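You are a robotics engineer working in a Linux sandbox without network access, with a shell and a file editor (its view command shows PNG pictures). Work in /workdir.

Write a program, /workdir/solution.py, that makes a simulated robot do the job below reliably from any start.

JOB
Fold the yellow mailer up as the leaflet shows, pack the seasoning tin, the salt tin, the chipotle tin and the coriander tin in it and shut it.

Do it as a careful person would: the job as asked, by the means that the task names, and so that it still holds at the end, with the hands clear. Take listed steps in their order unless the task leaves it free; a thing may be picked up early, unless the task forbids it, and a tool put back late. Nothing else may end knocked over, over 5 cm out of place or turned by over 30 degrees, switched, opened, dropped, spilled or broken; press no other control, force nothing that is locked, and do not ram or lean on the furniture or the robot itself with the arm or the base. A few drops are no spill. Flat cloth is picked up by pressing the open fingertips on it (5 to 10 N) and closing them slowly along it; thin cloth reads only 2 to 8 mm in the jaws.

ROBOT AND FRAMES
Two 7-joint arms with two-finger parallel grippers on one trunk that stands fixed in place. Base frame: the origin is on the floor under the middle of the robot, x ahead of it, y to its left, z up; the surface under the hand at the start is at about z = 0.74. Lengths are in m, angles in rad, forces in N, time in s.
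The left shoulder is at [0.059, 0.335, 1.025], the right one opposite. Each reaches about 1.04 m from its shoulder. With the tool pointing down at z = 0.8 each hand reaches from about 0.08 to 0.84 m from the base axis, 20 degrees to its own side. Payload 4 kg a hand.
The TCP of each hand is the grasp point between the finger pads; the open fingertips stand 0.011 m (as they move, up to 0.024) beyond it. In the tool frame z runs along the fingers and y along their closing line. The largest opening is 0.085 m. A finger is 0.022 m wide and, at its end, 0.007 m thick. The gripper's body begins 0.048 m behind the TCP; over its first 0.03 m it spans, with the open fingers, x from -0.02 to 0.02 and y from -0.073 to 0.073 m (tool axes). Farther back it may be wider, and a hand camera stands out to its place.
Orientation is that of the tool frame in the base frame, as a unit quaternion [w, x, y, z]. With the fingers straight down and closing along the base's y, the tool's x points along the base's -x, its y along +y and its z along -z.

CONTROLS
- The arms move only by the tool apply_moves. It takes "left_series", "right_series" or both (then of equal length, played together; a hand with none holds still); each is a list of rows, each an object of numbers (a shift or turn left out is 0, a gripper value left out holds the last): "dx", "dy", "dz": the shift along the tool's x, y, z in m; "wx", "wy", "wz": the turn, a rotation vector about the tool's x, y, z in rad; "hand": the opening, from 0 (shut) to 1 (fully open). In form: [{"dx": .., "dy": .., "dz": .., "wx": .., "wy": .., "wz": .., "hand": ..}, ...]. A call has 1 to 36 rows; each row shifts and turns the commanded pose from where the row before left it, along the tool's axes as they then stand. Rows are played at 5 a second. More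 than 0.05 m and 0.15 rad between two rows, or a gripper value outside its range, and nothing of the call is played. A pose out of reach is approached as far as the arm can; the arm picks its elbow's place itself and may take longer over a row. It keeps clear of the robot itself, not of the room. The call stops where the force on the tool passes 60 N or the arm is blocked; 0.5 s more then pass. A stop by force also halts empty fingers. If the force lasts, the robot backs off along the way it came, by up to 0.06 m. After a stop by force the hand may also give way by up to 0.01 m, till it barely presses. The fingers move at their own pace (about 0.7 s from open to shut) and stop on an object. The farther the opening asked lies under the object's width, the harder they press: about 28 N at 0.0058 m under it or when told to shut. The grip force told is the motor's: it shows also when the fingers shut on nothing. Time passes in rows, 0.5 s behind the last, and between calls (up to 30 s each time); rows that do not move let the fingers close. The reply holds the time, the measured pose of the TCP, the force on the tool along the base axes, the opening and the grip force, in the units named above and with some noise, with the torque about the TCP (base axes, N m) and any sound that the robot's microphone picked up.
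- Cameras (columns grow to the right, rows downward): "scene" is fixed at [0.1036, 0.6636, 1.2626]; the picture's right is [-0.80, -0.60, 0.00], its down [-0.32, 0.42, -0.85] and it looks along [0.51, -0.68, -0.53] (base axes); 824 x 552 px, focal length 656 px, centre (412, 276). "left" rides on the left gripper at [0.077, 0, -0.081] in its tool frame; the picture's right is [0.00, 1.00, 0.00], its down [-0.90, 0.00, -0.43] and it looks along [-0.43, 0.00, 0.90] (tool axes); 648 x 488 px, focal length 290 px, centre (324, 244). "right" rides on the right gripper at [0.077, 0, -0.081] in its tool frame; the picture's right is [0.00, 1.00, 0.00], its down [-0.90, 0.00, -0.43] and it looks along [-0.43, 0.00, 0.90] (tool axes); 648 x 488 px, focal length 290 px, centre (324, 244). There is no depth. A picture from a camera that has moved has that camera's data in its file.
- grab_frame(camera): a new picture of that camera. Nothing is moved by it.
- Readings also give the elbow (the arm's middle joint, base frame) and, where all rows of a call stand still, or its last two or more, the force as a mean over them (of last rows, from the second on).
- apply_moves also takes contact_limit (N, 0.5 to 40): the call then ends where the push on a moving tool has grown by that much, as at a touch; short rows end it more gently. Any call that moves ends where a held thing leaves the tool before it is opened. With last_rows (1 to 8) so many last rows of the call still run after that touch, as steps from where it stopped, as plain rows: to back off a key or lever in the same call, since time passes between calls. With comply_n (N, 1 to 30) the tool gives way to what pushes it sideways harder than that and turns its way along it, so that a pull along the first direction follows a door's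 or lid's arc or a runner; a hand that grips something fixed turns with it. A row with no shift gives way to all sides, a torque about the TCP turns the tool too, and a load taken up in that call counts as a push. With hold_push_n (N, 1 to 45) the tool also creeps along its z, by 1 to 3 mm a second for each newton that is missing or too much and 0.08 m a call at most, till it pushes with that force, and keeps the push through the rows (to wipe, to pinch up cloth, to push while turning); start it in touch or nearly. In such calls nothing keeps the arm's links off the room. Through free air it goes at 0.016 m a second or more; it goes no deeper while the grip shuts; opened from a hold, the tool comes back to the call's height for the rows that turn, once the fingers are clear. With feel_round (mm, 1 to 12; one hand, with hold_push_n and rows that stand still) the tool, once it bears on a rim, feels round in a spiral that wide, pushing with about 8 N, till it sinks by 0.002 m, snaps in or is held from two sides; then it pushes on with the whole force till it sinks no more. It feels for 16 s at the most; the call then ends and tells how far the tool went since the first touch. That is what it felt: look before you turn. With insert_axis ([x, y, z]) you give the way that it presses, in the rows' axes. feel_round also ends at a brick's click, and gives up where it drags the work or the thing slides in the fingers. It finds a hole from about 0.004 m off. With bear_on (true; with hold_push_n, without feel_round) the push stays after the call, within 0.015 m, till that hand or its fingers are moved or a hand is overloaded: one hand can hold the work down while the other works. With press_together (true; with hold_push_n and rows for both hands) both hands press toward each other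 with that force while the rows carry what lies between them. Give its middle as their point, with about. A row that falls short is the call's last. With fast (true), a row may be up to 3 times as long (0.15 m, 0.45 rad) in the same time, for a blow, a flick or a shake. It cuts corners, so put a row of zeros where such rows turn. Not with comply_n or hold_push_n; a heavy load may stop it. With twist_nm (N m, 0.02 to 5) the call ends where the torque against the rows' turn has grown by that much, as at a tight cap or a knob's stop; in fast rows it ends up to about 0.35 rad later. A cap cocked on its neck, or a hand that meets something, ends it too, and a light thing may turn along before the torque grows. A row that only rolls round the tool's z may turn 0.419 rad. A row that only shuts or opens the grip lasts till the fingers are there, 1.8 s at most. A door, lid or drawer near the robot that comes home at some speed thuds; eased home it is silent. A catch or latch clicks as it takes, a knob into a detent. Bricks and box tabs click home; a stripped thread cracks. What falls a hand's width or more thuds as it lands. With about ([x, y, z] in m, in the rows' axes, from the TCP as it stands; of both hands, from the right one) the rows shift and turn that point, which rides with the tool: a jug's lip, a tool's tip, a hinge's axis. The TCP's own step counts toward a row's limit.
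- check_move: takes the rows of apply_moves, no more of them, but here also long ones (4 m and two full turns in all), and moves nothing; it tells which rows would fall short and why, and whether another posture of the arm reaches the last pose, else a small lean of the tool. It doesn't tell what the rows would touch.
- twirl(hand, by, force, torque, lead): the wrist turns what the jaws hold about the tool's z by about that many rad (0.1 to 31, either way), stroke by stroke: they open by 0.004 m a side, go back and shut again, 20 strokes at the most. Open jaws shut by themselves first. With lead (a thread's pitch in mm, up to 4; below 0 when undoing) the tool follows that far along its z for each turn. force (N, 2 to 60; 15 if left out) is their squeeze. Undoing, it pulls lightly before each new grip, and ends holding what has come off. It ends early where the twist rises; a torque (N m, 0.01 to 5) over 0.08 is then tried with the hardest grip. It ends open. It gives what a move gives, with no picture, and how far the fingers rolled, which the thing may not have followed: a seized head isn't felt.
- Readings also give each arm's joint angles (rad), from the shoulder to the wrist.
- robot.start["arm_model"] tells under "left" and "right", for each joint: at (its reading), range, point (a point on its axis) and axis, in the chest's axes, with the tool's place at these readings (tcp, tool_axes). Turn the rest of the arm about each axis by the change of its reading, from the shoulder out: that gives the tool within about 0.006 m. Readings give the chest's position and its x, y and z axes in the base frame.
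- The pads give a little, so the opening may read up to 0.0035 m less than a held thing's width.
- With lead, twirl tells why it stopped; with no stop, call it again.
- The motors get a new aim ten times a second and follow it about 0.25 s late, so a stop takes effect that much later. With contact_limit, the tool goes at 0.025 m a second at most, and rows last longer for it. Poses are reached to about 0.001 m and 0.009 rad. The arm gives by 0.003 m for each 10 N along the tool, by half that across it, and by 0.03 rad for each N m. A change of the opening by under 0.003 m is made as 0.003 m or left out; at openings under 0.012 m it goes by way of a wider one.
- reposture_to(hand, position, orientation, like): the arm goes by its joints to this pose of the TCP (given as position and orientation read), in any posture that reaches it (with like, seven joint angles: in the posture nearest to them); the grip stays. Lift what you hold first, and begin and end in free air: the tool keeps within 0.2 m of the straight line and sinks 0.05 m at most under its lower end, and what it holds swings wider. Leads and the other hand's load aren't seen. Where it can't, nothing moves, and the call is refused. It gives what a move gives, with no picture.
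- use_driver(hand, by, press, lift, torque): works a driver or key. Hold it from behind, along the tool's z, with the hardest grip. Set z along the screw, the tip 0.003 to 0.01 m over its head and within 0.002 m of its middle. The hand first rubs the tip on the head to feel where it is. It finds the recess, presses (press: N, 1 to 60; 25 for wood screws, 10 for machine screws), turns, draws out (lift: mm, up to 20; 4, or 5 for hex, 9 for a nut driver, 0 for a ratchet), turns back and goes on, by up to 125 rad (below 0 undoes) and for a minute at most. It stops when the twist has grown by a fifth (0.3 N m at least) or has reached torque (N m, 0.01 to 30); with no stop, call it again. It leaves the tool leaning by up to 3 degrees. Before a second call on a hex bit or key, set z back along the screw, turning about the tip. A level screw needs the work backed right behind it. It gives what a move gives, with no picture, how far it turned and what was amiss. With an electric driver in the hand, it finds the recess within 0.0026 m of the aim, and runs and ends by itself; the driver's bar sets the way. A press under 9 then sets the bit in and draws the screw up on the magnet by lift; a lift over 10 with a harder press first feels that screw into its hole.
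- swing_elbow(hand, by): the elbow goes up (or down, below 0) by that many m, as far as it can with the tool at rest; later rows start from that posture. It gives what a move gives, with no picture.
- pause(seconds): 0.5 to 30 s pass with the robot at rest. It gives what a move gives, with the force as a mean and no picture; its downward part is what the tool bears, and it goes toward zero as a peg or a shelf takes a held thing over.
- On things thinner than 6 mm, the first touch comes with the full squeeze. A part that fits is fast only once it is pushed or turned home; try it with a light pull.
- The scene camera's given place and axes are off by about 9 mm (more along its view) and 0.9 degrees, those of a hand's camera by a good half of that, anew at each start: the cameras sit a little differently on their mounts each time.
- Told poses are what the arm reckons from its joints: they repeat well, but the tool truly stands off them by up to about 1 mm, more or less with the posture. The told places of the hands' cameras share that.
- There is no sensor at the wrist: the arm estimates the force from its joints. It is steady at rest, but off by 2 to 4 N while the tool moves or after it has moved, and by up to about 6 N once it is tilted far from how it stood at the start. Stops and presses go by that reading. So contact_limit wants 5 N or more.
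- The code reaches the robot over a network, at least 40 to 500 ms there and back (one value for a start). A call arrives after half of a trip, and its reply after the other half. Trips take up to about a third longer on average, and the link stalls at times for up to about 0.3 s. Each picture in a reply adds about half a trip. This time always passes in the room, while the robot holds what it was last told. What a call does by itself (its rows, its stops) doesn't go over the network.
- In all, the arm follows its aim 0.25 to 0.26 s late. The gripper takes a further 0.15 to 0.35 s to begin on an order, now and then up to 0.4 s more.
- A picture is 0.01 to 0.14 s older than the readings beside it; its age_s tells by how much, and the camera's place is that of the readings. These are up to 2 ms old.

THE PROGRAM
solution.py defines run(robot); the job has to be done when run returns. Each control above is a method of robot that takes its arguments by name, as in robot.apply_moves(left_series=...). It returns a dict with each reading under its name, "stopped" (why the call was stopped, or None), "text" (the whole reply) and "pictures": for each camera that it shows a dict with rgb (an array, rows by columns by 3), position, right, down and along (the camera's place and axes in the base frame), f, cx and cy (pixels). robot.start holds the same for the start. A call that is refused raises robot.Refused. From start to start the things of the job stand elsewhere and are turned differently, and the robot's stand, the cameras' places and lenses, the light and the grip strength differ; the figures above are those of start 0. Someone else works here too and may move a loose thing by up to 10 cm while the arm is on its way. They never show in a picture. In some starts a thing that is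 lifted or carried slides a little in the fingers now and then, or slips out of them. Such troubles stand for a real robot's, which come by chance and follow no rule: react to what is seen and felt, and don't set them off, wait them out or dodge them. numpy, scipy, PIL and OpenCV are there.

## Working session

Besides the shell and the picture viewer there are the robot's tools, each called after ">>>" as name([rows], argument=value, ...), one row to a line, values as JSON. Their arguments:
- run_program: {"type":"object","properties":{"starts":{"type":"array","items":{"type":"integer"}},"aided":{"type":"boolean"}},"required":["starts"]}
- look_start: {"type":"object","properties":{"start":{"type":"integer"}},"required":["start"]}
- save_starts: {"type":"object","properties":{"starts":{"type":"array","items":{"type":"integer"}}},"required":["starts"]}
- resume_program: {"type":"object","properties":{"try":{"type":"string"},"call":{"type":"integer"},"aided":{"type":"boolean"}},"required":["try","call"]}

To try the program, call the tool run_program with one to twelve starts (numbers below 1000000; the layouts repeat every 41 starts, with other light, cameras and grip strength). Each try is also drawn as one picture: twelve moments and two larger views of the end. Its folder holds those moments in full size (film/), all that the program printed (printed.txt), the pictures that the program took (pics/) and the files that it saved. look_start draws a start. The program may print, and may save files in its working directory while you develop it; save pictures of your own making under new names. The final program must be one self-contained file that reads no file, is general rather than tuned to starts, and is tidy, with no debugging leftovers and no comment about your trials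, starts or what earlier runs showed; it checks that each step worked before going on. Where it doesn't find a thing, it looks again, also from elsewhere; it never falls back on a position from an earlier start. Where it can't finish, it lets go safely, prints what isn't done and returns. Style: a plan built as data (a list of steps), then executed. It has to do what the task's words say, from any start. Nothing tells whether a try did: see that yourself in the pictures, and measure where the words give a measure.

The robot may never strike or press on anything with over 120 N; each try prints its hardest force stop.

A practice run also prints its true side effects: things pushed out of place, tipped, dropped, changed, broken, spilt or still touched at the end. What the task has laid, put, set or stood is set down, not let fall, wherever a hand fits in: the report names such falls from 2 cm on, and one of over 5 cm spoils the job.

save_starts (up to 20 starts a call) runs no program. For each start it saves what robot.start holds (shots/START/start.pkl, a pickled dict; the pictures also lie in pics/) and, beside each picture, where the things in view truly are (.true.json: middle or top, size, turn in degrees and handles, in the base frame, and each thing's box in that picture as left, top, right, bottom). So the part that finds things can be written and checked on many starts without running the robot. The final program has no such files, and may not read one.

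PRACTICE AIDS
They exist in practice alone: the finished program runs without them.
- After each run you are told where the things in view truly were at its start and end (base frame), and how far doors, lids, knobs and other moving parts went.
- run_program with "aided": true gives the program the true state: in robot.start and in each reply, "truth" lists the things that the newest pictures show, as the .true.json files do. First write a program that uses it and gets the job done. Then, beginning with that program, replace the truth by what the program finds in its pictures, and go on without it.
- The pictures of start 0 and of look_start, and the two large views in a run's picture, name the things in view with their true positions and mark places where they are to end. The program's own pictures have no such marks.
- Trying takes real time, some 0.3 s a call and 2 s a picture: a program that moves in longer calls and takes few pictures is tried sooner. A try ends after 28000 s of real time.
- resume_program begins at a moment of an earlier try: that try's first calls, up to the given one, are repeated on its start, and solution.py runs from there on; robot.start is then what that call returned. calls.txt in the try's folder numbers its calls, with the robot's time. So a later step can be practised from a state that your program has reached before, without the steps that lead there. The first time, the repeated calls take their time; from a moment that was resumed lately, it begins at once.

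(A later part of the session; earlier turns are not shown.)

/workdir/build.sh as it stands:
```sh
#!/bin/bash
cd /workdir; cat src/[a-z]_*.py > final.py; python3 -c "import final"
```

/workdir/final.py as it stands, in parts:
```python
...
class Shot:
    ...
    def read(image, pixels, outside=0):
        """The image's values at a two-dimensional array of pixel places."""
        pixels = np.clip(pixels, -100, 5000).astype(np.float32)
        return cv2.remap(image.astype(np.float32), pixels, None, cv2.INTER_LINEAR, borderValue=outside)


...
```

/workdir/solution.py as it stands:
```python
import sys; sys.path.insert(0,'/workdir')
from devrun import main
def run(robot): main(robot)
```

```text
truly, at the end (base frame, m): yellow mailer right wall top middle [0.469, -0.076, 0.799], turned to 94.0 degrees (shut 90.0, open 0.0); yellow mailer left wall top middle [0.461, 0.094, 0.799], turned to 93.1 degrees (shut 90.0, open 0.0); yellow mailer right outer wall middle [0.469, -0.079, 0.771], turned to 89.5 degrees (shut 90.0, open 0.0); yellow mailer left outer wall middle [0.46, 0.097, 0.771], turned to 89.5 degrees (shut 90.0, open 0.0); yellow mailer right lid wing middle [0.47, -0.067, 0.776], turned to 93.5 degrees (shut 90.0, open 0.0); yellow mailer left lid wing middle [0.462, 0.085, 0.776], turned to 93.6 degrees (shut 90.0, open 0.0); yellow mailer right inner wall middle [0.469, -0.072, 0.771], turned to 85.3 degrees (shut 90.0, open 0.0); yellow mailer left inner wall middle [0.461, 0.09, 0.771], turned to 86.2 degrees (shut 90.0, open 0.0); yellow mailer lid middle [0.465, 0.009, 0.797], turned to 91.5 degrees (shut 90.0, open 0.0); yellow mailer front wall middle [0.413, 0.006, 0.77], turned to 89.2 degrees (shut 90.0, open 0.0); yellow mailer tuck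 flap middle [0.416, 0.007, 0.769], turned to 88.1 degrees (shut 90.0, open 0.0); yellow mailer back wall middle [0.516, 0.012, 0.771], turned to 91.2 degrees (shut 90.0, open 0.0); leaflet middle [0.891, -0.176, 0.873], turned -95.0 degrees
truly, parts that move: yellow mailer right inner wall turns from 90 (shut) to 0 (open) degrees: -0 at the start, -0 to 109.8 on the way, 85.3 at the end; yellow mailer left wall top turns from 90 (shut) to 0 (open) degrees: -0 at the start, -0.7 to 98.6 on the way, 93.1 at the end; yellow mailer left inner wall turns from 90 (shut) to 0 (open) degrees: -0 at the start, -0 to 109.2 on the way, 86.2 at the end; yellow mailer left outer wall turns from 90 (shut) to 0 (open) degrees: -0 at the start, -0 to 90.4 on the way, 89.5 at the end; yellow mailer left front ear turns from 90 (shut) to 0 (open) degrees: -0 at the start, -27.8 to 148.3 on the way, 89.4 at the end; yellow mailer right wall top turns from 90 (shut) to 0 (open) degrees: -0 at the start, -0.7 to 98.8 on the way, 94 at the end; yellow mailer left back ear turns from 90 (shut) to 0 (open) degrees: 0 at the start, -29.5 to 147.7 on the way, 89.5 at the end; yellow mailer right outer wall turns from 90 (shut) to 0 (open) degrees: -0 at the start, -0.1 to 90.4 on the way, 89.5 at the end

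start 180: the program ran to its end; ended at 1042 s after 571 calls; force stops 0; side effects: none; picture: runs/087_start180/film.png
truly, at the start (base frame, m): yellow mailer middle [0.431, -0.007, 0.741], turned 37.0 degrees; seasoning tin middle [0.498, 0.289, 0.749], turned 78.0 degrees; yellow mailer inside top [0.429, -0.004, 0.743], turned 37.0 degrees; salt tin middle [0.573, 0.274, 0.749], turned -7.0 degrees; chipotle tin middle [0.249, -0.219, 0.749], turned 175.0 degrees; coriander tin middle [0.47, -0.218, 0.749], turned -105.0 degrees; yellow mailer front wall middle [0.48, -0.071, 0.741], turned to 0.0 degrees (shut 90.0, open 0.0); yellow mailer left front ear middle [0.393, -0.135, 0.741], turned to -0.0 degrees (shut 90.0, open 0.0); yellow mailer right lid wing middle [0.414, 0.179, 0.741], turned to 0.0 degrees (shut 90.0, open 0.0); yellow mailer right front ear middle [0.565, -0.006, 0.741], turned to -0.0 degrees (shut 90.0, open 0.0); yellow mailer right back ear middle [0.47, 0.12, 0.741], turned to 0.0 degrees (shut 90.0, open 0.0); yellow mailer left outer wall middle [0.337, -0.078, 0.741], turned to -0.0 degrees (shut 90.0, open 0.0); yellow mailer left wall top middle [0.312, -0.097, 0.741], turned to -0.0 degrees (shut 90.0, open 0.0); yellow mailer right inner wall middle [0.576, 0.102, 0.741], turned to -0.0 degrees (shut 90.0, open 0.0); yellow mailer lid middle [0.336, 0.12, 0.741], turned to -0.0 degrees (shut 90.0, open 0.0); yellow mailer tuck flap middle [0.29, 0.18, 0.741], turned to -0.0 degrees (shut 90.0, open 0.0)
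truly, at the end (base frame, m): yellow mailer middle [0.448, 0.001, 0.741], turned -89.0 degrees; yellow mailer right wall top middle [0.45, -0.084, 0.799], turned to 93.7 degrees (shut 90.0, open 0.0); yellow mailer left wall top middle [0.446, 0.086, 0.799], turned to 93.6 degrees (shut 90.0, open 0.0); yellow mailer right outer wall middle [0.45, -0.087, 0.771], turned to 89.5 degrees (shut 90.0, open 0.0); yellow mailer left outer wall middle [0.446, 0.09, 0.771], turned to 89.5 degrees (shut 90.0, open 0.0); yellow mailer right lid wing middle [0.451, -0.074, 0.776], turned to 94.0 degrees (shut 90.0, open 0.0); yellow mailer left lid wing middle [0.448, 0.077, 0.776], turned to 94.0 degrees (shut 90.0, open 0.0); yellow mailer right inner wall middle [0.45, -0.08, 0.771], turned to 85.6 degrees (shut 90.0, open 0.0); yellow mailer left inner wall middle [0.446, 0.082, 0.771], turned to 85.7 degrees (shut 90.0, open 0.0); yellow mailer lid middle [0.449, 0.001, 0.797], turned to 91.5 degrees (shut 90.0, open 0.0); yellow mailer front wall middle [0.396, 0.0, 0.77], turned to 89.3 degrees (shut 90.0, open 0.0); yellow mailer tuck flap middle [0.399, 0.0, 0.769], turned to 88.0 degrees (shut 90.0, open 0.0); yellow mailer back wall middle [0.499, 0.002, 0.771], turned to 91.2 degrees (shut 90.0, open 0.0); leaflet middle [0.747, 0.058, 0.873], turned -81.0 degrees
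truly, parts that move: yellow mailer front wall turns from 90 (shut) to 0 (open) degrees: 0 at the start, 0 to 148.6 on the way, 89.3 at the end; yellow mailer left front ear turns from 90 (shut) to 0 (open) degrees: -0 at the start, -27.8 to 150.8 on the way, 89.4 at the end; yellow mailer right lid wing turns from 90 (shut) to 0 (open) degrees: 0 at the start, -3.5 to 118.6 on the way, 94 at the end; yellow mailer right front ear turns from 90 (shut) to 0 (open) degrees: -0 at the start, -27.8 to 146.7 on the way, 89.4 at the end; yellow mailer right back ear turns from 90 (shut) to 0 (open) degrees: 0 at the start, -35.4 to 145.3 on the way, 89.5 at the end; yellow mailer left outer wall turns from 90 (shut) to 0 (open) degrees: -0 at the start, -0 to 90.5 on the way, 89.5 at the end; yellow mailer left wall top turns from 90 (shut) to 0 (open) degrees: -0 at the start, -0.5 to 98.7 on the way, 93.6 at the end; yellow mailer right inner wall turns from 90 (shut) to 0 (open) degrees: -0 at the start, -0 to 109.6 on the way, 85.6 at the end

start 181: the program ran to its end; ended at 1026 s after 516 calls; force stops 0; side effects: none; picture: runs/087_start181/film.png
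truly, at the start (base frame, m): yellow mailer middle [0.424, -0.107, 0.741], turned 24.0 degrees; seasoning tin middle [0.549, 0.186, 0.749], turned -76.0 degrees; yellow mailer inside top [0.422, -0.103, 0.743], turned 24.0 degrees; salt tin middle [0.306, 0.216, 0.749], turned 165.0 degrees; chipotle tin middle [0.44, -0.391, 0.749], turned -106.0 degrees; coriander tin middle [0.331, -0.369, 0.749], turned 173.0 degrees; yellow mailer right lid wing middle [0.45, 0.079, 0.741], turned to 0.0 degrees (shut 90.0, open 0.0); yellow mailer right back ear middle [0.491, 0.008, 0.741], turned to 0.0 degrees (shut 90.0, open 0.0); yellow mailer right inner wall middle [0.59, -0.035, 0.741], turned to -0.0 degrees (shut 90.0, open 0.0); yellow mailer right wall top middle [0.561, -0.047, 0.741], turned to -0.0 degrees (shut 90.0, open 0.0); yellow mailer right outer wall middle [0.532, -0.06, 0.741], turned to -0.0 degrees (shut 90.0, open 0.0); yellow mailer lid middle [0.36, 0.039, 0.741], turned to -0.0 degrees (shut 90.0, open 0.0); yellow mailer back wall middle [0.392, -0.033, 0.741], turned to -0.0 degrees (shut 90.0, open 0.0); yellow mailer tuck flap middle [0.33, 0.108, 0.741], turned to -0.0 degrees (shut 90.0, open 0.0); yellow mailer front wall middle [0.456, -0.181, 0.741], turned to 0.0 degrees (shut 90.0, open 0.0); yellow mailer left front ear middle [0.357, -0.222, 0.741], turned to -0.0 degrees (shut 90.0, open 0.0)
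truly, at the end (base frame, m): yellow mailer right wall top middle [0.455, -0.078, 0.799], turned to 92.1 degrees (shut 90.0, open 0.0); yellow mailer left wall top middle [0.449, 0.092, 0.799], turned to 91.5 degrees (shut 90.0, open 0.0); yellow mailer right outer wall middle [0.455, -0.082, 0.771], turned to 89.5 degrees (shut 90.0, open 0.0); yellow mailer left outer wall middle [0.449, 0.095, 0.771], turned to 89.5 degrees (shut 90.0, open 0.0); yellow mailer right lid wing middle [0.456, -0.069, 0.776], turned to 93.8 degrees (shut 90.0, open 0.0); yellow mailer right inner wall middle [0.455, -0.074, 0.771], turned to 87.2 degrees (shut 90.0, open 0.0); yellow mailer left lid wing middle [0.45, 0.082, 0.776], turned to 93.9 degrees (shut 90.0, open 0.0); yellow mailer left inner wall middle [0.449, 0.088, 0.771], turned to 87.8 degrees (shut 90.0, open 0.0); yellow mailer lid middle [0.452, 0.007, 0.797], turned to 91.4 degrees (shut 90.0, open 0.0); yellow mailer front wall middle [0.4, 0.005, 0.77], turned to 89.2 degrees (shut 90.0, open 0.0); yellow mailer tuck flap middle [0.403, 0.005, 0.769], turned to 88.1 degrees (shut 90.0, open 0.0); yellow mailer back wall middle [0.503, 0.009, 0.771], turned to 91.2 degrees (shut 90.0, open 0.0); leaflet middle [0.841, -0.08, 0.873], turned -84.0 degrees
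truly, parts that move: yellow mailer right lid wing turns from 90 (shut) to 0 (open) degrees: 0 at the start, -2.7 to 118 on the way, 93.8 at the end; yellow mailer right back ear turns from 90 (shut) to 0 (open) degrees: 0 at the start, -29.6 to 145.7 on the way, 89.4 at the end; yellow mailer right inner wall turns from 90 (shut) to 0 (open) degrees: -0 at the start, -0 to 109.8 on the way, 87.2 at the end; yellow mailer right wall top turns from 90 (shut) to 0 (open) degrees: -0 at the start, -1 to 99.1 on the way, 92.1 at the end; yellow mailer right outer wall turns from 90 (shut) to 0 (open) degrees: -0 at the start, -0 to 90.4 on the way, 89.5 at the end; yellow mailer lid turns from 90 (shut) to 0 (open) degrees: -0 at the start, -0 to 91.4 on the way, 91.4 at the end; yellow mailer back wall turns from 90 (shut) to 0 (open) degrees: -0 at the start, -0 to 148.8 on the way, 91.2 at the end; yellow mailer tuck flap turns from 90 (shut) to 0 (open) degrees: -0 at the start, -0 to 120.5 on the way, 88.1 at the end

start 184: the program ran to its end; ended at 1006 s after 560 calls; force stops 0; side effects: none; picture: runs/087_start184/film.png
truly, at the start (base frame, m): yellow mailer middle [0.586, 0.011, 0.741], turned 101.0 degrees; seasoning tin middle [0.597, 0.325, 0.749], turned -58.0 degrees; yellow mailer inside top [0.582, 0.01, 0.743], turned 101.0 degrees; salt tin middle [0.412, 0.268, 0.749], turned -78.0 degrees; chipotle tin middle [0.562, -0.282, 0.749], turned 17.0 degrees; coriander tin middle [0.764, -0.225, 0.749], turned 71.0 degrees; yellow mailer left back ear middle [0.529, -0.11, 0.741], turned to 0.0 degrees (shut 90.0, open 0.0); yellow mailer left lid wing middle [0.448, -0.116, 0.741], turned to 0.0 degrees (shut 90.0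, open 0.0); yellow mailer left wall top middle [0.615, -0.136, 0.741], turned to -0.0 degrees (shut 90.0, open 0.0); yellow mailer left outer wall middle [0.608, -0.105, 0.741], turned to -0.0 degrees (shut 90.0, open 0.0); yellow mailer left inner wall middle [0.621, -0.167, 0.741], turned to -0.0 degrees (shut 90.0, open 0.0); yellow mailer back wall middle [0.507, -0.005, 0.741], turned to -0.0 degrees (shut 90.0, open 0.0); yellow mailer lid middle [0.43, -0.02, 0.741], turned to -0.0 degrees (shut 90.0, open 0.0); yellow mailer left front ear middle [0.684, -0.08, 0.741], turned to -0.0 degrees (shut 90.0, open 0.0); yellow mailer right inner wall middle [0.552, 0.189, 0.741], turned to -0.0 degrees (shut 90.0, open 0.0); yellow mailer tuck flap middle [0.356, -0.034, 0.741], turned to -0.0 degrees (shut 90.0, open 0.0)
truly, at the end (base frame, m): yellow mailer right wall top middle [0.462, -0.071, 0.799], turned to 94.0 degrees (shut 90.0, open 0.0); yellow mailer left wall top middle [0.478, 0.099, 0.799], turned to 94.1 degrees (shut 90.0, open 0.0); yellow mailer right outer wall middle [0.461, -0.074, 0.771], turned to 89.5 degrees (shut 90.0, open 0.0); yellow mailer left outer wall middle [0.478, 0.102, 0.771], turned to 89.5 degrees (shut 90.0, open 0.0); yellow mailer right lid wing middle [0.464, -0.062, 0.776], turned to 93.7 degrees (shut 90.0, open 0.0); yellow mailer left lid wing middle [0.478, 0.089, 0.776], turned to 93.9 degrees (shut 90.0, open 0.0); yellow mailer right inner wall middle [0.462, -0.067, 0.771], turned to 85.3 degrees (shut 90.0, open 0.0); yellow mailer left inner wall middle [0.477, 0.095, 0.771], turned to 85.2 degrees (shut 90.0, open 0.0); yellow mailer lid middle [0.47, 0.014, 0.797], turned to 91.4 degrees (shut 90.0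, open 0.0); yellow mailer front wall middle [0.418, 0.019, 0.77], turned to 89.2 degrees (shut 90.0, open 0.0); yellow mailer tuck flap middle [0.421, 0.019, 0.769], turned to 88.1 degrees (shut 90.0, open 0.0); yellow mailer back wall middle [0.52, 0.009, 0.771], turned to 91.2 degrees (shut 90.0, open 0.0)
truly, parts that move: yellow mailer left back ear turns from 90 (shut) to 0 (open) degrees: 0 at the start, -27.8 to 146.4 on the way, 89.5 at the end; yellow mailer left lid wing turns from 90 (shut) to 0 (open) degrees: 0 at the start, 0 to 119.8 on the way, 93.9 at the end; yellow mailer left wall top turns from 90 (shut) to 0 (open) degrees: -0 at the start, -0.6 to 99.3 on the way, 94.1 at the end; yellow mailer left outer wall turns from 90 (shut) to 0 (open) degrees: -0 at the start, -0 to 90.4 on the way, 89.5 at the end; yellow mailer left inner wall turns from 90 (shut) to 0 (open) degrees: -0 at the start, -0 to 109.5 on the way, 85.2 at the end; yellow mailer back wall turns from 90 (shut) to 0 (open) degrees: -0 at the start, -0 to 148.3 on the way, 91.2 at the end; yellow mailer lid turns from 90 (shut) to 0 (open) degrees: -0 at the start, -0 to 91.4 on the way, 91.4 at the end; yellow mailer left front ear turns from 90 (shut) to 0 (open) degrees: -0 at the start, -28.3 to 150 on the way, 89.4 at the end
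```

```bash
cd /workdir && ./S 087 | cut -c1-110 | sed 's/\(lid merits [0-9.]* [0-9]*\).*/\1/'
```

```text
== runs/087_start165
 lid merits 90.0 90
== runs/087_start167
 MOVED 94
 MOVED 47
 lid merits 90.0 90
== runs/087_start169
 MOVED 103
 MOVED 138
 MOVED 128
 MOVED 86
 MOVED 31
 lid merits 90.0 90
== runs/087_start171
 MOVED 115
 MOVED 131
 MOVED 106
 MOVED 47
 lid merits 90.0 90
== runs/087_start172
 tin#40 salt None true [-259 480 194] 0.749 0
 MOVED 87
 MOVED 130
 MOVED 140
 MOVED 113
 MOVED 47
 lid merits 90.0 90
== runs/087_start174
 MOVED 48
 lid merits 90.0 90
== runs/087_start176
#200 t=427 758s fold the left ears in ok Fr=41 Fl=4 lq5=2.71 lq3+=0.57 
 tin#359 salt None true [-365 452 133] 0.749 0
 tin#366 salt None true [-365 452 133] 0.749 0
 tin#366 salt None true [-365 452 133] 0.749 0
 metal#366 None 0
 metal#366 None 0
 lid merits 87.5 90
== runs/087_start178
#165 t=258 460s slide the mailer to the middle ok Fr=21 Fl=24 lq4=2.4 
 lid merits 90.0 90
== runs/087_start179
 MOVED 65
 MOVED 114
 MOVED 133
 MOVED 122
 MOVED 72
#214 t=406 800s fold the right ears in ok Fr=3 Fl=37 elX=616 rq5=2.7 rq3+=0.59 
 lid merits 90.0 90
== runs/087_start180
 MOVED 112
 MOVED 137
 MOVED 125
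 MOVED 67
 MOVED 25
#148 t=201 368s lay the blank square, clear of the tins ok Fr=20 Fl=27 rq4=2.44 
 lid merits 90.0 90
== runs/087_start181
 MOVED 108
 MOVED 113
 MOVED 80
 MOVED 28
#109 t=175 300s lay the blank square, clear of the tins ok Fr=24 Fl=19 lq4=2.42 
#443 t=852 1411s pack the coriander tin ok Fr=7 Fl=2 rq4=2.41 
 lid merits 90.0 90
== runs/087_start184
 MOVED 82
 MOVED 130
 MOVED 157
 MOVED 149
 MOVED 79
 MOVED 29
#151 t=208 367s lay the blank square, clear of the tins ok Fr=21 Fl=15 rq4=2.47 
 lid merits 90.0 90
```

```bash
cd /workdir && ./build.sh && cmp final.py final_v5.py; cp final.py solution.py && wc -l solution.py && python -c "import ast;ast.parse(open('solution.py').read())" && grep -n "open(\|truth\|import " solution.py
```

```text
1765 solution.py
7:import re
8:from collections import namedtuple
9:from contextlib import suppress
10:from functools import partial
12:import cv2
13:import numpy as np
14:from scipy.optimize import least_squares
15:from scipy.spatial.transform import Rotation
```

>>> run_program(starts=[30,31,32,33,34,35,36,37,38,39,40])

```text
start 30: the program ran to its end; ended at 1214 s after 547 calls; force stops 0; side effects: none; picture: runs/088_start30/film.png
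truly, at the start (base frame, m): yellow mailer middle [0.382, -0.014, 0.741], turned -101.0 degrees; seasoning tin middle [0.333, 0.254, 0.749], turned -93.0 degrees; yellow mailer inside top [0.386, -0.014, 0.743], turned -101.0 degrees; salt tin middle [0.54, 0.164, 0.749], turned -94.0 degrees; chipotle tin middle [0.577, -0.23, 0.749], turned 143.0 degrees; coriander tin middle [0.426, -0.235, 0.749], turned 138.0 degrees; yellow mailer left back ear middle [0.48, 0.076, 0.741], turned to 0.0 degrees (shut 90.0, open 0.0); yellow mailer left inner wall middle [0.417, 0.164, 0.741], turned to -0.0 degrees (shut 90.0, open 0.0); yellow mailer left wall top middle [0.411, 0.133, 0.741], turned to -0.0 degrees (shut 90.0, open 0.0); yellow mailer left lid wing middle [0.558, 0.051, 0.741], turned to 0.0 degrees (shut 90.0, open 0.0); yellow mailer left outer wall middle [0.405, 0.102, 0.741], turned to -0.0 degrees (shut 90.0, open 0.0); yellow mailer back wall middle [0.461, -0.029, 0.741], turned to -0.0 degrees (shut 90.0, open 0.0); yellow mailer left front ear middle [0.325, 0.107, 0.741], turned to -0.0 degrees (shut 90.0, open 0.0); yellow mailer lid middle [0.538, -0.045, 0.741], turned to -0.0 degrees (shut 90.0, open 0.0); yellow mailer right back ear middle [0.438, -0.134, 0.741], turned to 0.0 degrees (shut 90.0, open 0.0); yellow mailer right inner wall middle [0.346, -0.191, 0.741], turned to -0.0 degrees (shut 90.0, open 0.0)
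truly, at the end (base frame, m): yellow mailer middle [0.464, 0.003, 0.741], turned -89.0 degrees; yellow mailer right wall top middle [0.466, -0.082, 0.799], turned to 92.1 degrees (shut 90.0, open 0.0); yellow mailer left wall top middle [0.462, 0.088, 0.799], turned to 93.9 degrees (shut 90.0, open 0.0); yellow mailer right outer wall middle [0.466, -0.086, 0.771], turned to 89.5 degrees (shut 90.0, open 0.0); yellow mailer left outer wall middle [0.462, 0.091, 0.771], turned to 89.5 degrees (shut 90.0, open 0.0); yellow mailer right lid wing middle [0.466, -0.073, 0.776], turned to 93.4 degrees (shut 90.0, open 0.0); yellow mailer left lid wing middle [0.464, 0.079, 0.776], turned to 93.1 degrees (shut 90.0, open 0.0); yellow mailer right inner wall middle [0.465, -0.079, 0.771], turned to 87.1 degrees (shut 90.0, open 0.0); yellow mailer left inner wall middle [0.462, 0.084, 0.771], turned to 85.3 degrees (shut 90.0, open 0.0); yellow mailer lid middle [0.464, 0.003, 0.797], turned to 91.5 degrees (shut 90.0, open 0.0); yellow mailer front wall middle [0.412, 0.002, 0.77], turned to 89.3 degrees (shut 90.0, open 0.0); yellow mailer tuck flap middle [0.415, 0.002, 0.769], turned to 88.0 degrees (shut 90.0, open 0.0); yellow mailer back wall middle [0.515, 0.004, 0.771], turned to 91.2 degrees (shut 90.0, open 0.0); leaflet middle [0.793, 0.003, 0.873], turned -93.0 degrees
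truly, parts that move: yellow mailer left back ear turns from 90 (shut) to 0 (open) degrees: 0 at the start, -33.1 to 147.5 on the way, 89.5 at the end; yellow mailer left inner wall turns from 90 (shut) to 0 (open) degrees: -0 at the start, -0 to 109.7 on the way, 85.3 at the end; yellow mailer left wall top turns from 90 (shut) to 0 (open) degrees: -0 at the start, -0.6 to 99.2 on the way, 93.9 at the end; yellow mailer left lid wing turns from 90 (shut) to 0 (open) degrees: 0 at the start, -0.2 to 116.1 on the way, 93.1 at the end; yellow mailer left outer wall turns from 90 (shut) to 0 (open) degrees: -0 at the start, -0 to 90.4 on the way, 89.5 at the end; yellow mailer back wall turns from 90 (shut) to 0 (open) degrees: -0 at the start, -0 to 149.6 on the way, 91.2 at the end; yellow mailer left front ear turns from 90 (shut) to 0 (open) degrees: -0 at the start, -27.8 to 150.4 on the way, 89.4 at the end; yellow mailer lid turns from 90 (shut) to 0 (open) degrees: -0 at the start, -0 to 91.5 on the way, 91.5 at the end
pack the salt tin: the salt tin is not in the hand
The mailer is folded, packed and shut.

start 31: the program ran to its end; ended at 1009 s after 555 calls; force stops 0; side effects: none; picture: runs/088_start31/film.png
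truly, at the start (base frame, m): yellow mailer middle [0.414, 0.057, 0.741], turned 172.0 degrees; seasoning tin middle [0.329, 0.239, 0.749], turned -69.0 degrees; yellow mailer inside top [0.413, 0.053, 0.743], turned 172.0 degrees; salt tin middle [0.501, 0.218, 0.749], turned -41.0 degrees; chipotle tin middle [0.4, -0.282, 0.749], turned -101.0 degrees; coriander tin middle [0.49, -0.291, 0.749], turned -54.0 degrees; yellow mailer left front ear middle [0.531, 0.121, 0.741], turned to -0.0 degrees (shut 90.0, open 0.0); yellow mailer left lid wing middle [0.489, -0.115, 0.741], turned to 0.0 degrees (shut 90.0, open 0.0); yellow mailer front wall middle [0.425, 0.137, 0.741], turned to 0.0 degrees (shut 90.0, open 0.0); yellow mailer tuck flap middle [0.381, -0.175, 0.741], turned to -0.0 degrees (shut 90.0, open 0.0); yellow mailer left outer wall middle [0.53, 0.041, 0.741], turned to -0.0 degrees (shut 90.0, open 0.0); yellow mailer lid middle [0.392, -0.101, 0.741], turned to -0.0 degrees (shut 90.0, open 0.0); yellow mailer left wall top middle [0.562, 0.036, 0.741], turned to -0.0 degrees (shut 90.0, open 0.0); yellow mailer left inner wall middle [0.594, 0.032, 0.741], turned to -0.0 degrees (shut 90.0, open 0.0); yellow mailer left back ear middle [0.509, -0.036, 0.741], turned to 0.0 degrees (shut 90.0, open 0.0); yellow mailer right front ear middle [0.319, 0.15, 0.741], turned to -0.0 degrees (shut 90.0, open 0.0)
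truly, at the end (base frame, m): yellow mailer right wall top middle [0.471, -0.082, 0.799], turned to 93.1 degrees (shut 90.0, open 0.0); yellow mailer left wall top middle [0.466, 0.088, 0.799], turned to 91.6 degrees (shut 90.0, open 0.0); yellow mailer right outer wall middle [0.471, -0.086, 0.771], turned to 89.5 degrees (shut 90.0, open 0.0); yellow mailer left outer wall middle [0.466, 0.091, 0.771], turned to 89.5 degrees (shut 90.0, open 0.0); yellow mailer right lid wing middle [0.472, -0.073, 0.776], turned to 93.4 degrees (shut 90.0, open 0.0); yellow mailer left lid wing middle [0.468, 0.079, 0.776], turned to 93.2 degrees (shut 90.0, open 0.0); yellow mailer right inner wall middle [0.471, -0.079, 0.771], turned to 86.2 degrees (shut 90.0, open 0.0); yellow mailer left inner wall middle [0.467, 0.084, 0.771], turned to 87.7 degrees (shut 90.0, open 0.0); yellow mailer lid middle [0.469, 0.003, 0.797], turned to 91.4 degrees (shut 90.0, open 0.0); yellow mailer front wall middle [0.417, 0.001, 0.77], turned to 89.2 degrees (shut 90.0, open 0.0); yellow mailer tuck flap middle [0.42, 0.001, 0.769], turned to 88.1 degrees (shut 90.0, open 0.0); yellow mailer back wall middle [0.52, 0.004, 0.771], turned to 91.2 degrees (shut 90.0, open 0.0); leaflet middle [0.769, -0.01, 0.873], turned -90.0 degrees
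truly, parts that move: yellow mailer left front ear turns from 90 (shut) to 0 (open) degrees: -0 at the start, -27.8 to 150.7 on the way, 89.4 at the end; yellow mailer left lid wing turns from 90 (shut) to 0 (open) degrees: 0 at the start, 0 to 116 on the way, 93.2 at the end; yellow mailer front wall turns from 90 (shut) to 0 (open) degrees: 0 at the start, 0 to 148.6 on the way, 89.2 at the end; yellow mailer tuck flap turns from 90 (shut) to 0 (open) degrees: -0 at the start, -0 to 121 on the way, 88.1 at the end; yellow mailer left outer wall turns from 90 (shut) to 0 (open) degrees: -0 at the start, -0 to 90.5 on the way, 89.5 at the end; yellow mailer lid turns from 90 (shut) to 0 (open) degrees: -0 at the start, -0.2 to 91.4 on the way, 91.4 at the end; yellow mailer left wall top turns from 90 (shut) to 0 (open) degrees: -0 at the start, -0.7 to 99.1 on the way, 91.6 at the end; yellow mailer left inner wall turns from 90 (shut) to 0 (open) degrees: -0 at the start, -0 to 110.1 on the way, 87.7 at the end
The mailer is folded, packed and shut.

start 32: the program ran to its end; ended at 1037 s after 536 calls; force stops 0; side effects: none; picture: runs/088_start32/film.png
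truly, at the start (base frame, m): yellow mailer middle [0.446, -0.117, 0.741], turned -20.0 degrees; seasoning tin middle [0.382, 0.163, 0.749], turned -30.0 degrees; yellow mailer inside top [0.447, -0.113, 0.743], turned -20.0 degrees; salt tin middle [0.588, 0.197, 0.749], turned 61.0 degrees; chipotle tin middle [0.364, -0.383, 0.749], turned -39.0 degrees; coriander tin middle [0.321, -0.276, 0.749], turned -160.0 degrees; yellow mailer right front ear middle [0.519, -0.229, 0.741], turned to -0.0 degrees (shut 90.0, open 0.0); yellow mailer tuck flap middle [0.528, 0.103, 0.741], turned to -0.0 degrees (shut 90.0, open 0.0); yellow mailer lid middle [0.502, 0.032, 0.741], turned to -0.0 degrees (shut 90.0, open 0.0); yellow mailer right wall top middle [0.586, -0.169, 0.741], turned to -0.0 degrees (shut 90.0, open 0.0); yellow mailer right inner wall middle [0.616, -0.18, 0.741], turned to -0.0 degrees (shut 90.0, open 0.0); yellow mailer right outer wall middle [0.556, -0.158, 0.741], turned to -0.0 degrees (shut 90.0, open 0.0); yellow mailer front wall middle [0.418, -0.192, 0.741], turned to 0.0 degrees (shut 90.0, open 0.0); yellow mailer left lid wing middle [0.41, 0.067, 0.741], turned to 0.0 degrees (shut 90.0, open 0.0); yellow mailer right lid wing middle [0.594, -0.002, 0.741], turned to 0.0 degrees (shut 90.0, open 0.0); leaflet middle [0.788, 0.095, 0.873], turned -84.0 degrees
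truly, at the end (base frame, m): yellow mailer middle [0.464, 0.004, 0.741], turned -83.0 degrees; yellow mailer left wall top middle [0.453, 0.089, 0.799], turned to 93.4 degrees (shut 90.0, open 0.0); yellow mailer right wall top middle [0.474, -0.08, 0.799], turned to 90.7 degrees (shut 90.0, open 0.0); yellow mailer left outer wall middle [0.453, 0.092, 0.771], turned to 89.5 degrees (shut 90.0, open 0.0); yellow mailer right outer wall middle [0.474, -0.084, 0.771], turned to 89.5 degrees (shut 90.0, open 0.0); yellow mailer left lid wing middle [0.455, 0.08, 0.776], turned to 93.3 degrees (shut 90.0, open 0.0); yellow mailer left inner wall middle [0.454, 0.085, 0.771], turned to 85.9 degrees (shut 90.0, open 0.0); yellow mailer right lid wing middle [0.474, -0.071, 0.776], turned to 93.8 degrees (shut 90.0, open 0.0); yellow mailer right inner wall middle [0.473, -0.077, 0.771], turned to 88.5 degrees (shut 90.0, open 0.0); yellow mailer lid middle [0.464, 0.004, 0.797], turned to 91.5 degrees (shut 90.0, open 0.0); yellow mailer front wall middle [0.412, -0.002, 0.77], turned to 89.3 degrees (shut 90.0, open 0.0); yellow mailer tuck flap middle [0.415, -0.002, 0.769], turned to 88.0 degrees (shut 90.0, open 0.0); yellow mailer back wall middle [0.514, 0.01, 0.771], turned to 91.2 degrees (shut 90.0, open 0.0); leaflet middle [0.788, 0.095, 0.873], turned -84.0 degrees
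truly, parts that move: yellow mailer right front ear turns from 90 (shut) to 0 (open) degrees: -0 at the start, -27.9 to 147.2 on the way, 89.4 at the end; yellow mailer tuck flap turns from 90 (shut) to 0 (open) degrees: -0 at the start, -0 to 118.3 on the way, 88 at the end; yellow mailer lid turns from 90 (shut) to 0 (open) degrees: -0 at the start, -0 to 91.5 on the way, 91.5 at the end; yellow mailer right wall top turns from 90 (shut) to 0 (open) degrees: -0 at the start, -0.9 to 99 on the way, 90.7 at the end; yellow mailer right inner wall turns from 90 (shut) to 0 (open) degrees: -0 at the start, -0 to 109.6 on the way, 88.5 at the end; yellow mailer right outer wall turns from 90 (shut) to 0 (open) degrees: -0 at the start, -0.1 to 90.4 on the way, 89.5 at the end; yellow mailer front wall turns from 90 (shut) to 0 (open) degrees: 0 at the start, 0 to 148.6 on the way, 89.3 at the end; yellow mailer left lid wing turns from 90 (shut) to 0 (open) degrees: 0 at the start, 0 to 119.9 on the way, 93.3 at the end
The mailer is folded, packed and shut.

start 33: the program ran to its end; ended at 1062 s after 522 calls; force stops 0; side effects: none; picture: runs/088_start33/film.png
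truly, at the start (base frame, m): yellow mailer middle [0.513, 0.079, 0.741], turned -103.0 degrees; seasoning tin middle [0.716, 0.312, 0.749], turned 115.0 degrees; yellow mailer inside top [0.516, 0.079, 0.743], turned -103.0 degrees; salt tin middle [0.643, 0.217, 0.749], turned -123.0 degrees; chipotle tin middle [0.571, -0.132, 0.749], turned -118.0 degrees; coriander tin middle [0.634, -0.322, 0.749], turned 10.0 degrees; yellow mailer right inner wall middle [0.473, -0.097, 0.741], turned to -0.0 degrees (shut 90.0, open 0.0); yellow mailer right wall top middle [0.48, -0.067, 0.741], turned to -0.0 degrees (shut 90.0, open 0.0); yellow mailer left front ear middle [0.459, 0.202, 0.741], turned to -0.0 degrees (shut 90.0, open 0.0); yellow mailer left wall top middle [0.545, 0.226, 0.741], turned to -0.0 degrees (shut 90.0, open 0.0); yellow mailer left inner wall middle [0.552, 0.256, 0.741], turned to -0.0 degrees (shut 90.0, open 0.0); yellow mailer left outer wall middle [0.538, 0.194, 0.741], turned to -0.0 degrees (shut 90.0, open 0.0); yellow mailer right outer wall middle [0.487, -0.035, 0.741], turned to -0.0 degrees (shut 90.0, open 0.0); yellow mailer right back ear middle [0.566, -0.043, 0.741], turned to 0.0 degrees (shut 90.0, open 0.0); yellow mailer left back ear middle [0.613, 0.167, 0.741], turned to 0.0 degrees (shut 90.0, open 0.0); yellow mailer right lid wing middle [0.647, -0.051, 0.741], turned to 0.0 degrees (shut 90.0, open 0.0)
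truly, at the end (base frame, m): yellow mailer right wall top middle [0.465, -0.069, 0.799], turned to 94.1 degrees (shut 90.0, open 0.0); yellow mailer left wall top middle [0.467, 0.102, 0.799], turned to 91.1 degrees (shut 90.0, open 0.0); yellow mailer right outer wall middle [0.465, -0.072, 0.771], turned to 89.5 degrees (shut 90.0, open 0.0); yellow mailer left outer wall middle [0.467, 0.105, 0.771], turned to 89.5 degrees (shut 90.0, open 0.0); yellow mailer right lid wing middle [0.466, -0.059, 0.776], turned to 93.9 degrees (shut 90.0, open 0.0); yellow mailer right inner wall middle [0.465, -0.065, 0.771], turned to 85.2 degrees (shut 90.0, open 0.0); yellow mailer left lid wing middle [0.468, 0.092, 0.776], turned to 93.7 degrees (shut 90.0, open 0.0); yellow mailer left inner wall middle [0.467, 0.098, 0.771], turned to 88.1 degrees (shut 90.0, open 0.0); yellow mailer lid middle [0.466, 0.016, 0.797], turned to 91.4 degrees (shut 90.0, open 0.0); yellow mailer front wall middle [0.414, 0.017, 0.77], turned to 89.2 degrees (shut 90.0, open 0.0); yellow mailer tuck flap middle [0.417, 0.017, 0.769], turned to 88.1 degrees (shut 90.0, open 0.0); yellow mailer back wall middle [0.517, 0.016, 0.771], turned to 91.2 degrees (shut 90.0, open 0.0)
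truly, parts that move: yellow mailer right inner wall turns from 90 (shut) to 0 (open) degrees: -0 at the start, -0 to 98.8 on the way, 85.2 at the end; yellow mailer right wall top turns from 90 (shut) to 0 (open) degrees: -0 at the start, -0.6 to 98.7 on the way, 94.1 at the end; yellow mailer left front ear turns from 90 (shut) to 0 (open) degrees: -0 at the start, -24.6 to 148.9 on the way, 89.4 at the end; yellow mailer left wall top turns from 90 (shut) to 0 (open) degrees: -0 at the start, -0.6 to 98.8 on the way, 91.1 at the end; yellow mailer left inner wall turns from 90 (shut) to 0 (open) degrees: -0 at the start, -0 to 109.3 on the way, 88.1 at the end; yellow mailer left outer wall turns from 90 (shut) to 0 (open) degrees: -0 at the start, -0 to 90.4 on the way, 89.5 at the end; yellow mailer right outer wall turns from 90 (shut) to 0 (open) degrees: -0 at the start, -0.1 to 90.4 on the way, 89.5 at the end; yellow mailer right back ear turns from 90 (shut) to 0 (open) degrees: 0 at the start, -27.8 to 148.2 on the way, 89.5 at the end
raise the back wall: the front of the blank did not come up
The mailer is folded, packed and shut.

start 34: the program ran to its end; ended at 1115 s after 561 calls; force stops 0; side effects: none; picture: runs/088_start34/film.png
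truly, at the start (base frame, m): yellow mailer middle [0.412, 0.084, 0.741], turned 55.0 degrees; seasoning tin middle [0.257, 0.438, 0.749], turned 53.0 degrees; yellow mailer inside top [0.408, 0.086, 0.743], turned 55.0 degrees; salt tin middle [0.373, 0.359, 0.749], turned 15.0 degrees; chipotle tin middle [0.344, -0.272, 0.749], turned -122.0 degrees; coriander tin middle [0.585, -0.225, 0.749], turned 84.0 degrees; yellow mailer right inner wall middle [0.517, 0.232, 0.741], turned to -0.0 degrees (shut 90.0, open 0.0); yellow mailer right wall top middle [0.498, 0.206, 0.741], turned to -0.0 degrees (shut 90.0, open 0.0); yellow mailer right back ear middle [0.409, 0.217, 0.741], turned to 0.0 degrees (shut 90.0, open 0.0); yellow mailer right lid wing middle [0.338, 0.256, 0.741], turned to 0.0 degrees (shut 90.0, open 0.0); yellow mailer right outer wall middle [0.48, 0.18, 0.741], turned to -0.0 degrees (shut 90.0, open 0.0); yellow mailer right front ear middle [0.538, 0.126, 0.741], turned to -0.0 degrees (shut 90.0, open 0.0); yellow mailer back wall middle [0.346, 0.131, 0.741], turned to -0.0 degrees (shut 90.0, open 0.0); yellow mailer lid middle [0.282, 0.176, 0.741], turned to -0.0 degrees (shut 90.0, open 0.0); yellow mailer left front ear middle [0.414, -0.049, 0.741], turned to -0.0 degrees (shut 90.0, open 0.0); yellow mailer tuck flap middle [0.22, 0.22, 0.741], turned to -0.0 degrees (shut 90.0, open 0.0)
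truly, at the end (base frame, m): yellow mailer middle [0.461, 0.006, 0.741], turned -88.0 degrees; yellow mailer right wall top middle [0.463, -0.079, 0.799], turned to 91.2 degrees (shut 90.0, open 0.0); yellow mailer left wall top middle [0.458, 0.091, 0.799], turned to 94.0 degrees (shut 90.0, open 0.0); yellow mailer left outer wall middle [0.458, 0.094, 0.771], turned to 89.5 degrees (shut 90.0, open 0.0); yellow mailer right outer wall middle [0.463, -0.083, 0.771], turned to 89.5 degrees (shut 90.0, open 0.0); yellow mailer left lid wing middle [0.46, 0.082, 0.776], turned to 92.5 degrees (shut 90.0, open 0.0); yellow mailer right lid wing middle [0.464, -0.07, 0.776], turned to 93.5 degrees (shut 90.0, open 0.0); yellow mailer right inner wall middle [0.463, -0.076, 0.771], turned to 88.1 degrees (shut 90.0, open 0.0); yellow mailer left inner wall middle [0.459, 0.087, 0.771], turned to 85.3 degrees (shut 90.0, open 0.0); yellow mailer lid middle [0.461, 0.006, 0.797], turned to 91.5 degrees (shut 90.0, open 0.0); yellow mailer front wall middle [0.409, 0.004, 0.77], turned to 89.3 degrees (shut 90.0, open 0.0); yellow mailer tuck flap middle [0.412, 0.004, 0.769], turned to 88.0 degrees (shut 90.0, open 0.0); yellow mailer back wall middle [0.512, 0.007, 0.771], turned to 91.2 degrees (shut 90.0, open 0.0); leaflet middle [0.738, 0.089, 0.873], turned -81.0 degrees
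truly, parts that move: yellow mailer right inner wall turns from 90 (shut) to 0 (open) degrees: -0 at the start, -0 to 109.5 on the way, 88.1 at the end; yellow mailer right wall top turns from 90 (shut) to 0 (open) degrees: -0 at the start, -0.5 to 99 on the way, 91.2 at the end; yellow mailer right back ear turns from 90 (shut) to 0 (open) degrees: 0 at the start, -33.4 to 145.7 on the way, 89.4 at the end; yellow mailer right lid wing turns from 90 (shut) to 0 (open) degrees: 0 at the start, -4.5 to 117.6 on the way, 93.5 at the end; yellow mailer right outer wall turns from 90 (shut) to 0 (open) degrees: -0 at the start, -0.1 to 90.4 on the way, 89.5 at the end; yellow mailer right front ear turns from 90 (shut) to 0 (open) degrees: -0 at the start, -27.8 to 147.1 on the way, 89.4 at the end; yellow mailer back wall turns from 90 (shut) to 0 (open) degrees: -0 at the start, -0 to 149.7 on the way, 91.2 at the end; yellow mailer lid turns from 90 (shut) to 0 (open) degrees: -0 at the start, -0.1 to 91.5 on the way, 91.5 at the end
The mailer is folded, packed and shut.

start 35: the program ran to its end; ended at 1036 s after 488 calls; force stops 0; side effects: none; picture: runs/088_start35/film.png
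truly, at the start (base frame, m): yellow mailer middle [0.469, -0.073, 0.741], turned -125.0 degrees; seasoning tin middle [0.468, 0.198, 0.749], turned 166.0 degrees; yellow mailer inside top [0.473, -0.075, 0.743], turned -125.0 degrees; salt tin middle [0.675, 0.131, 0.749], turned -139.0 degrees; chipotle tin middle [0.486, -0.37, 0.749], turned 79.0 degrees; coriander tin middle [0.661, -0.316, 0.749], turned -119.0 degrees; yellow mailer left front ear middle [0.467, 0.061, 0.741], turned to -0.0 degrees (shut 90.0, open 0.0); yellow mailer right back ear middle [0.472, -0.206, 0.741], turned to 0.0 degrees (shut 90.0, open 0.0); yellow mailer right lid wing middle [0.543, -0.245, 0.741], turned to 0.0 degrees (shut 90.0, open 0.0); yellow mailer right wall top middle [0.383, -0.195, 0.741], turned to -0.0 degrees (shut 90.0, open 0.0); yellow mailer right inner wall middle [0.365, -0.221, 0.741], turned to -0.0 degrees (shut 90.0, open 0.0); yellow mailer right outer wall middle [0.402, -0.169, 0.741], turned to -0.0 degrees (shut 90.0, open 0.0); yellow mailer left wall top middle [0.556, 0.05, 0.741], turned to -0.0 degrees (shut 90.0, open 0.0); yellow mailer left inner wall middle [0.574, 0.075, 0.741], turned to -0.0 degrees (shut 90.0, open 0.0); yellow mailer left outer wall middle [0.537, 0.023, 0.741], turned to -0.0 degrees (shut 90.0, open 0.0); yellow mailer front wall middle [0.404, -0.027, 0.741], turned to 0.0 degrees (shut 90.0, open 0.0)
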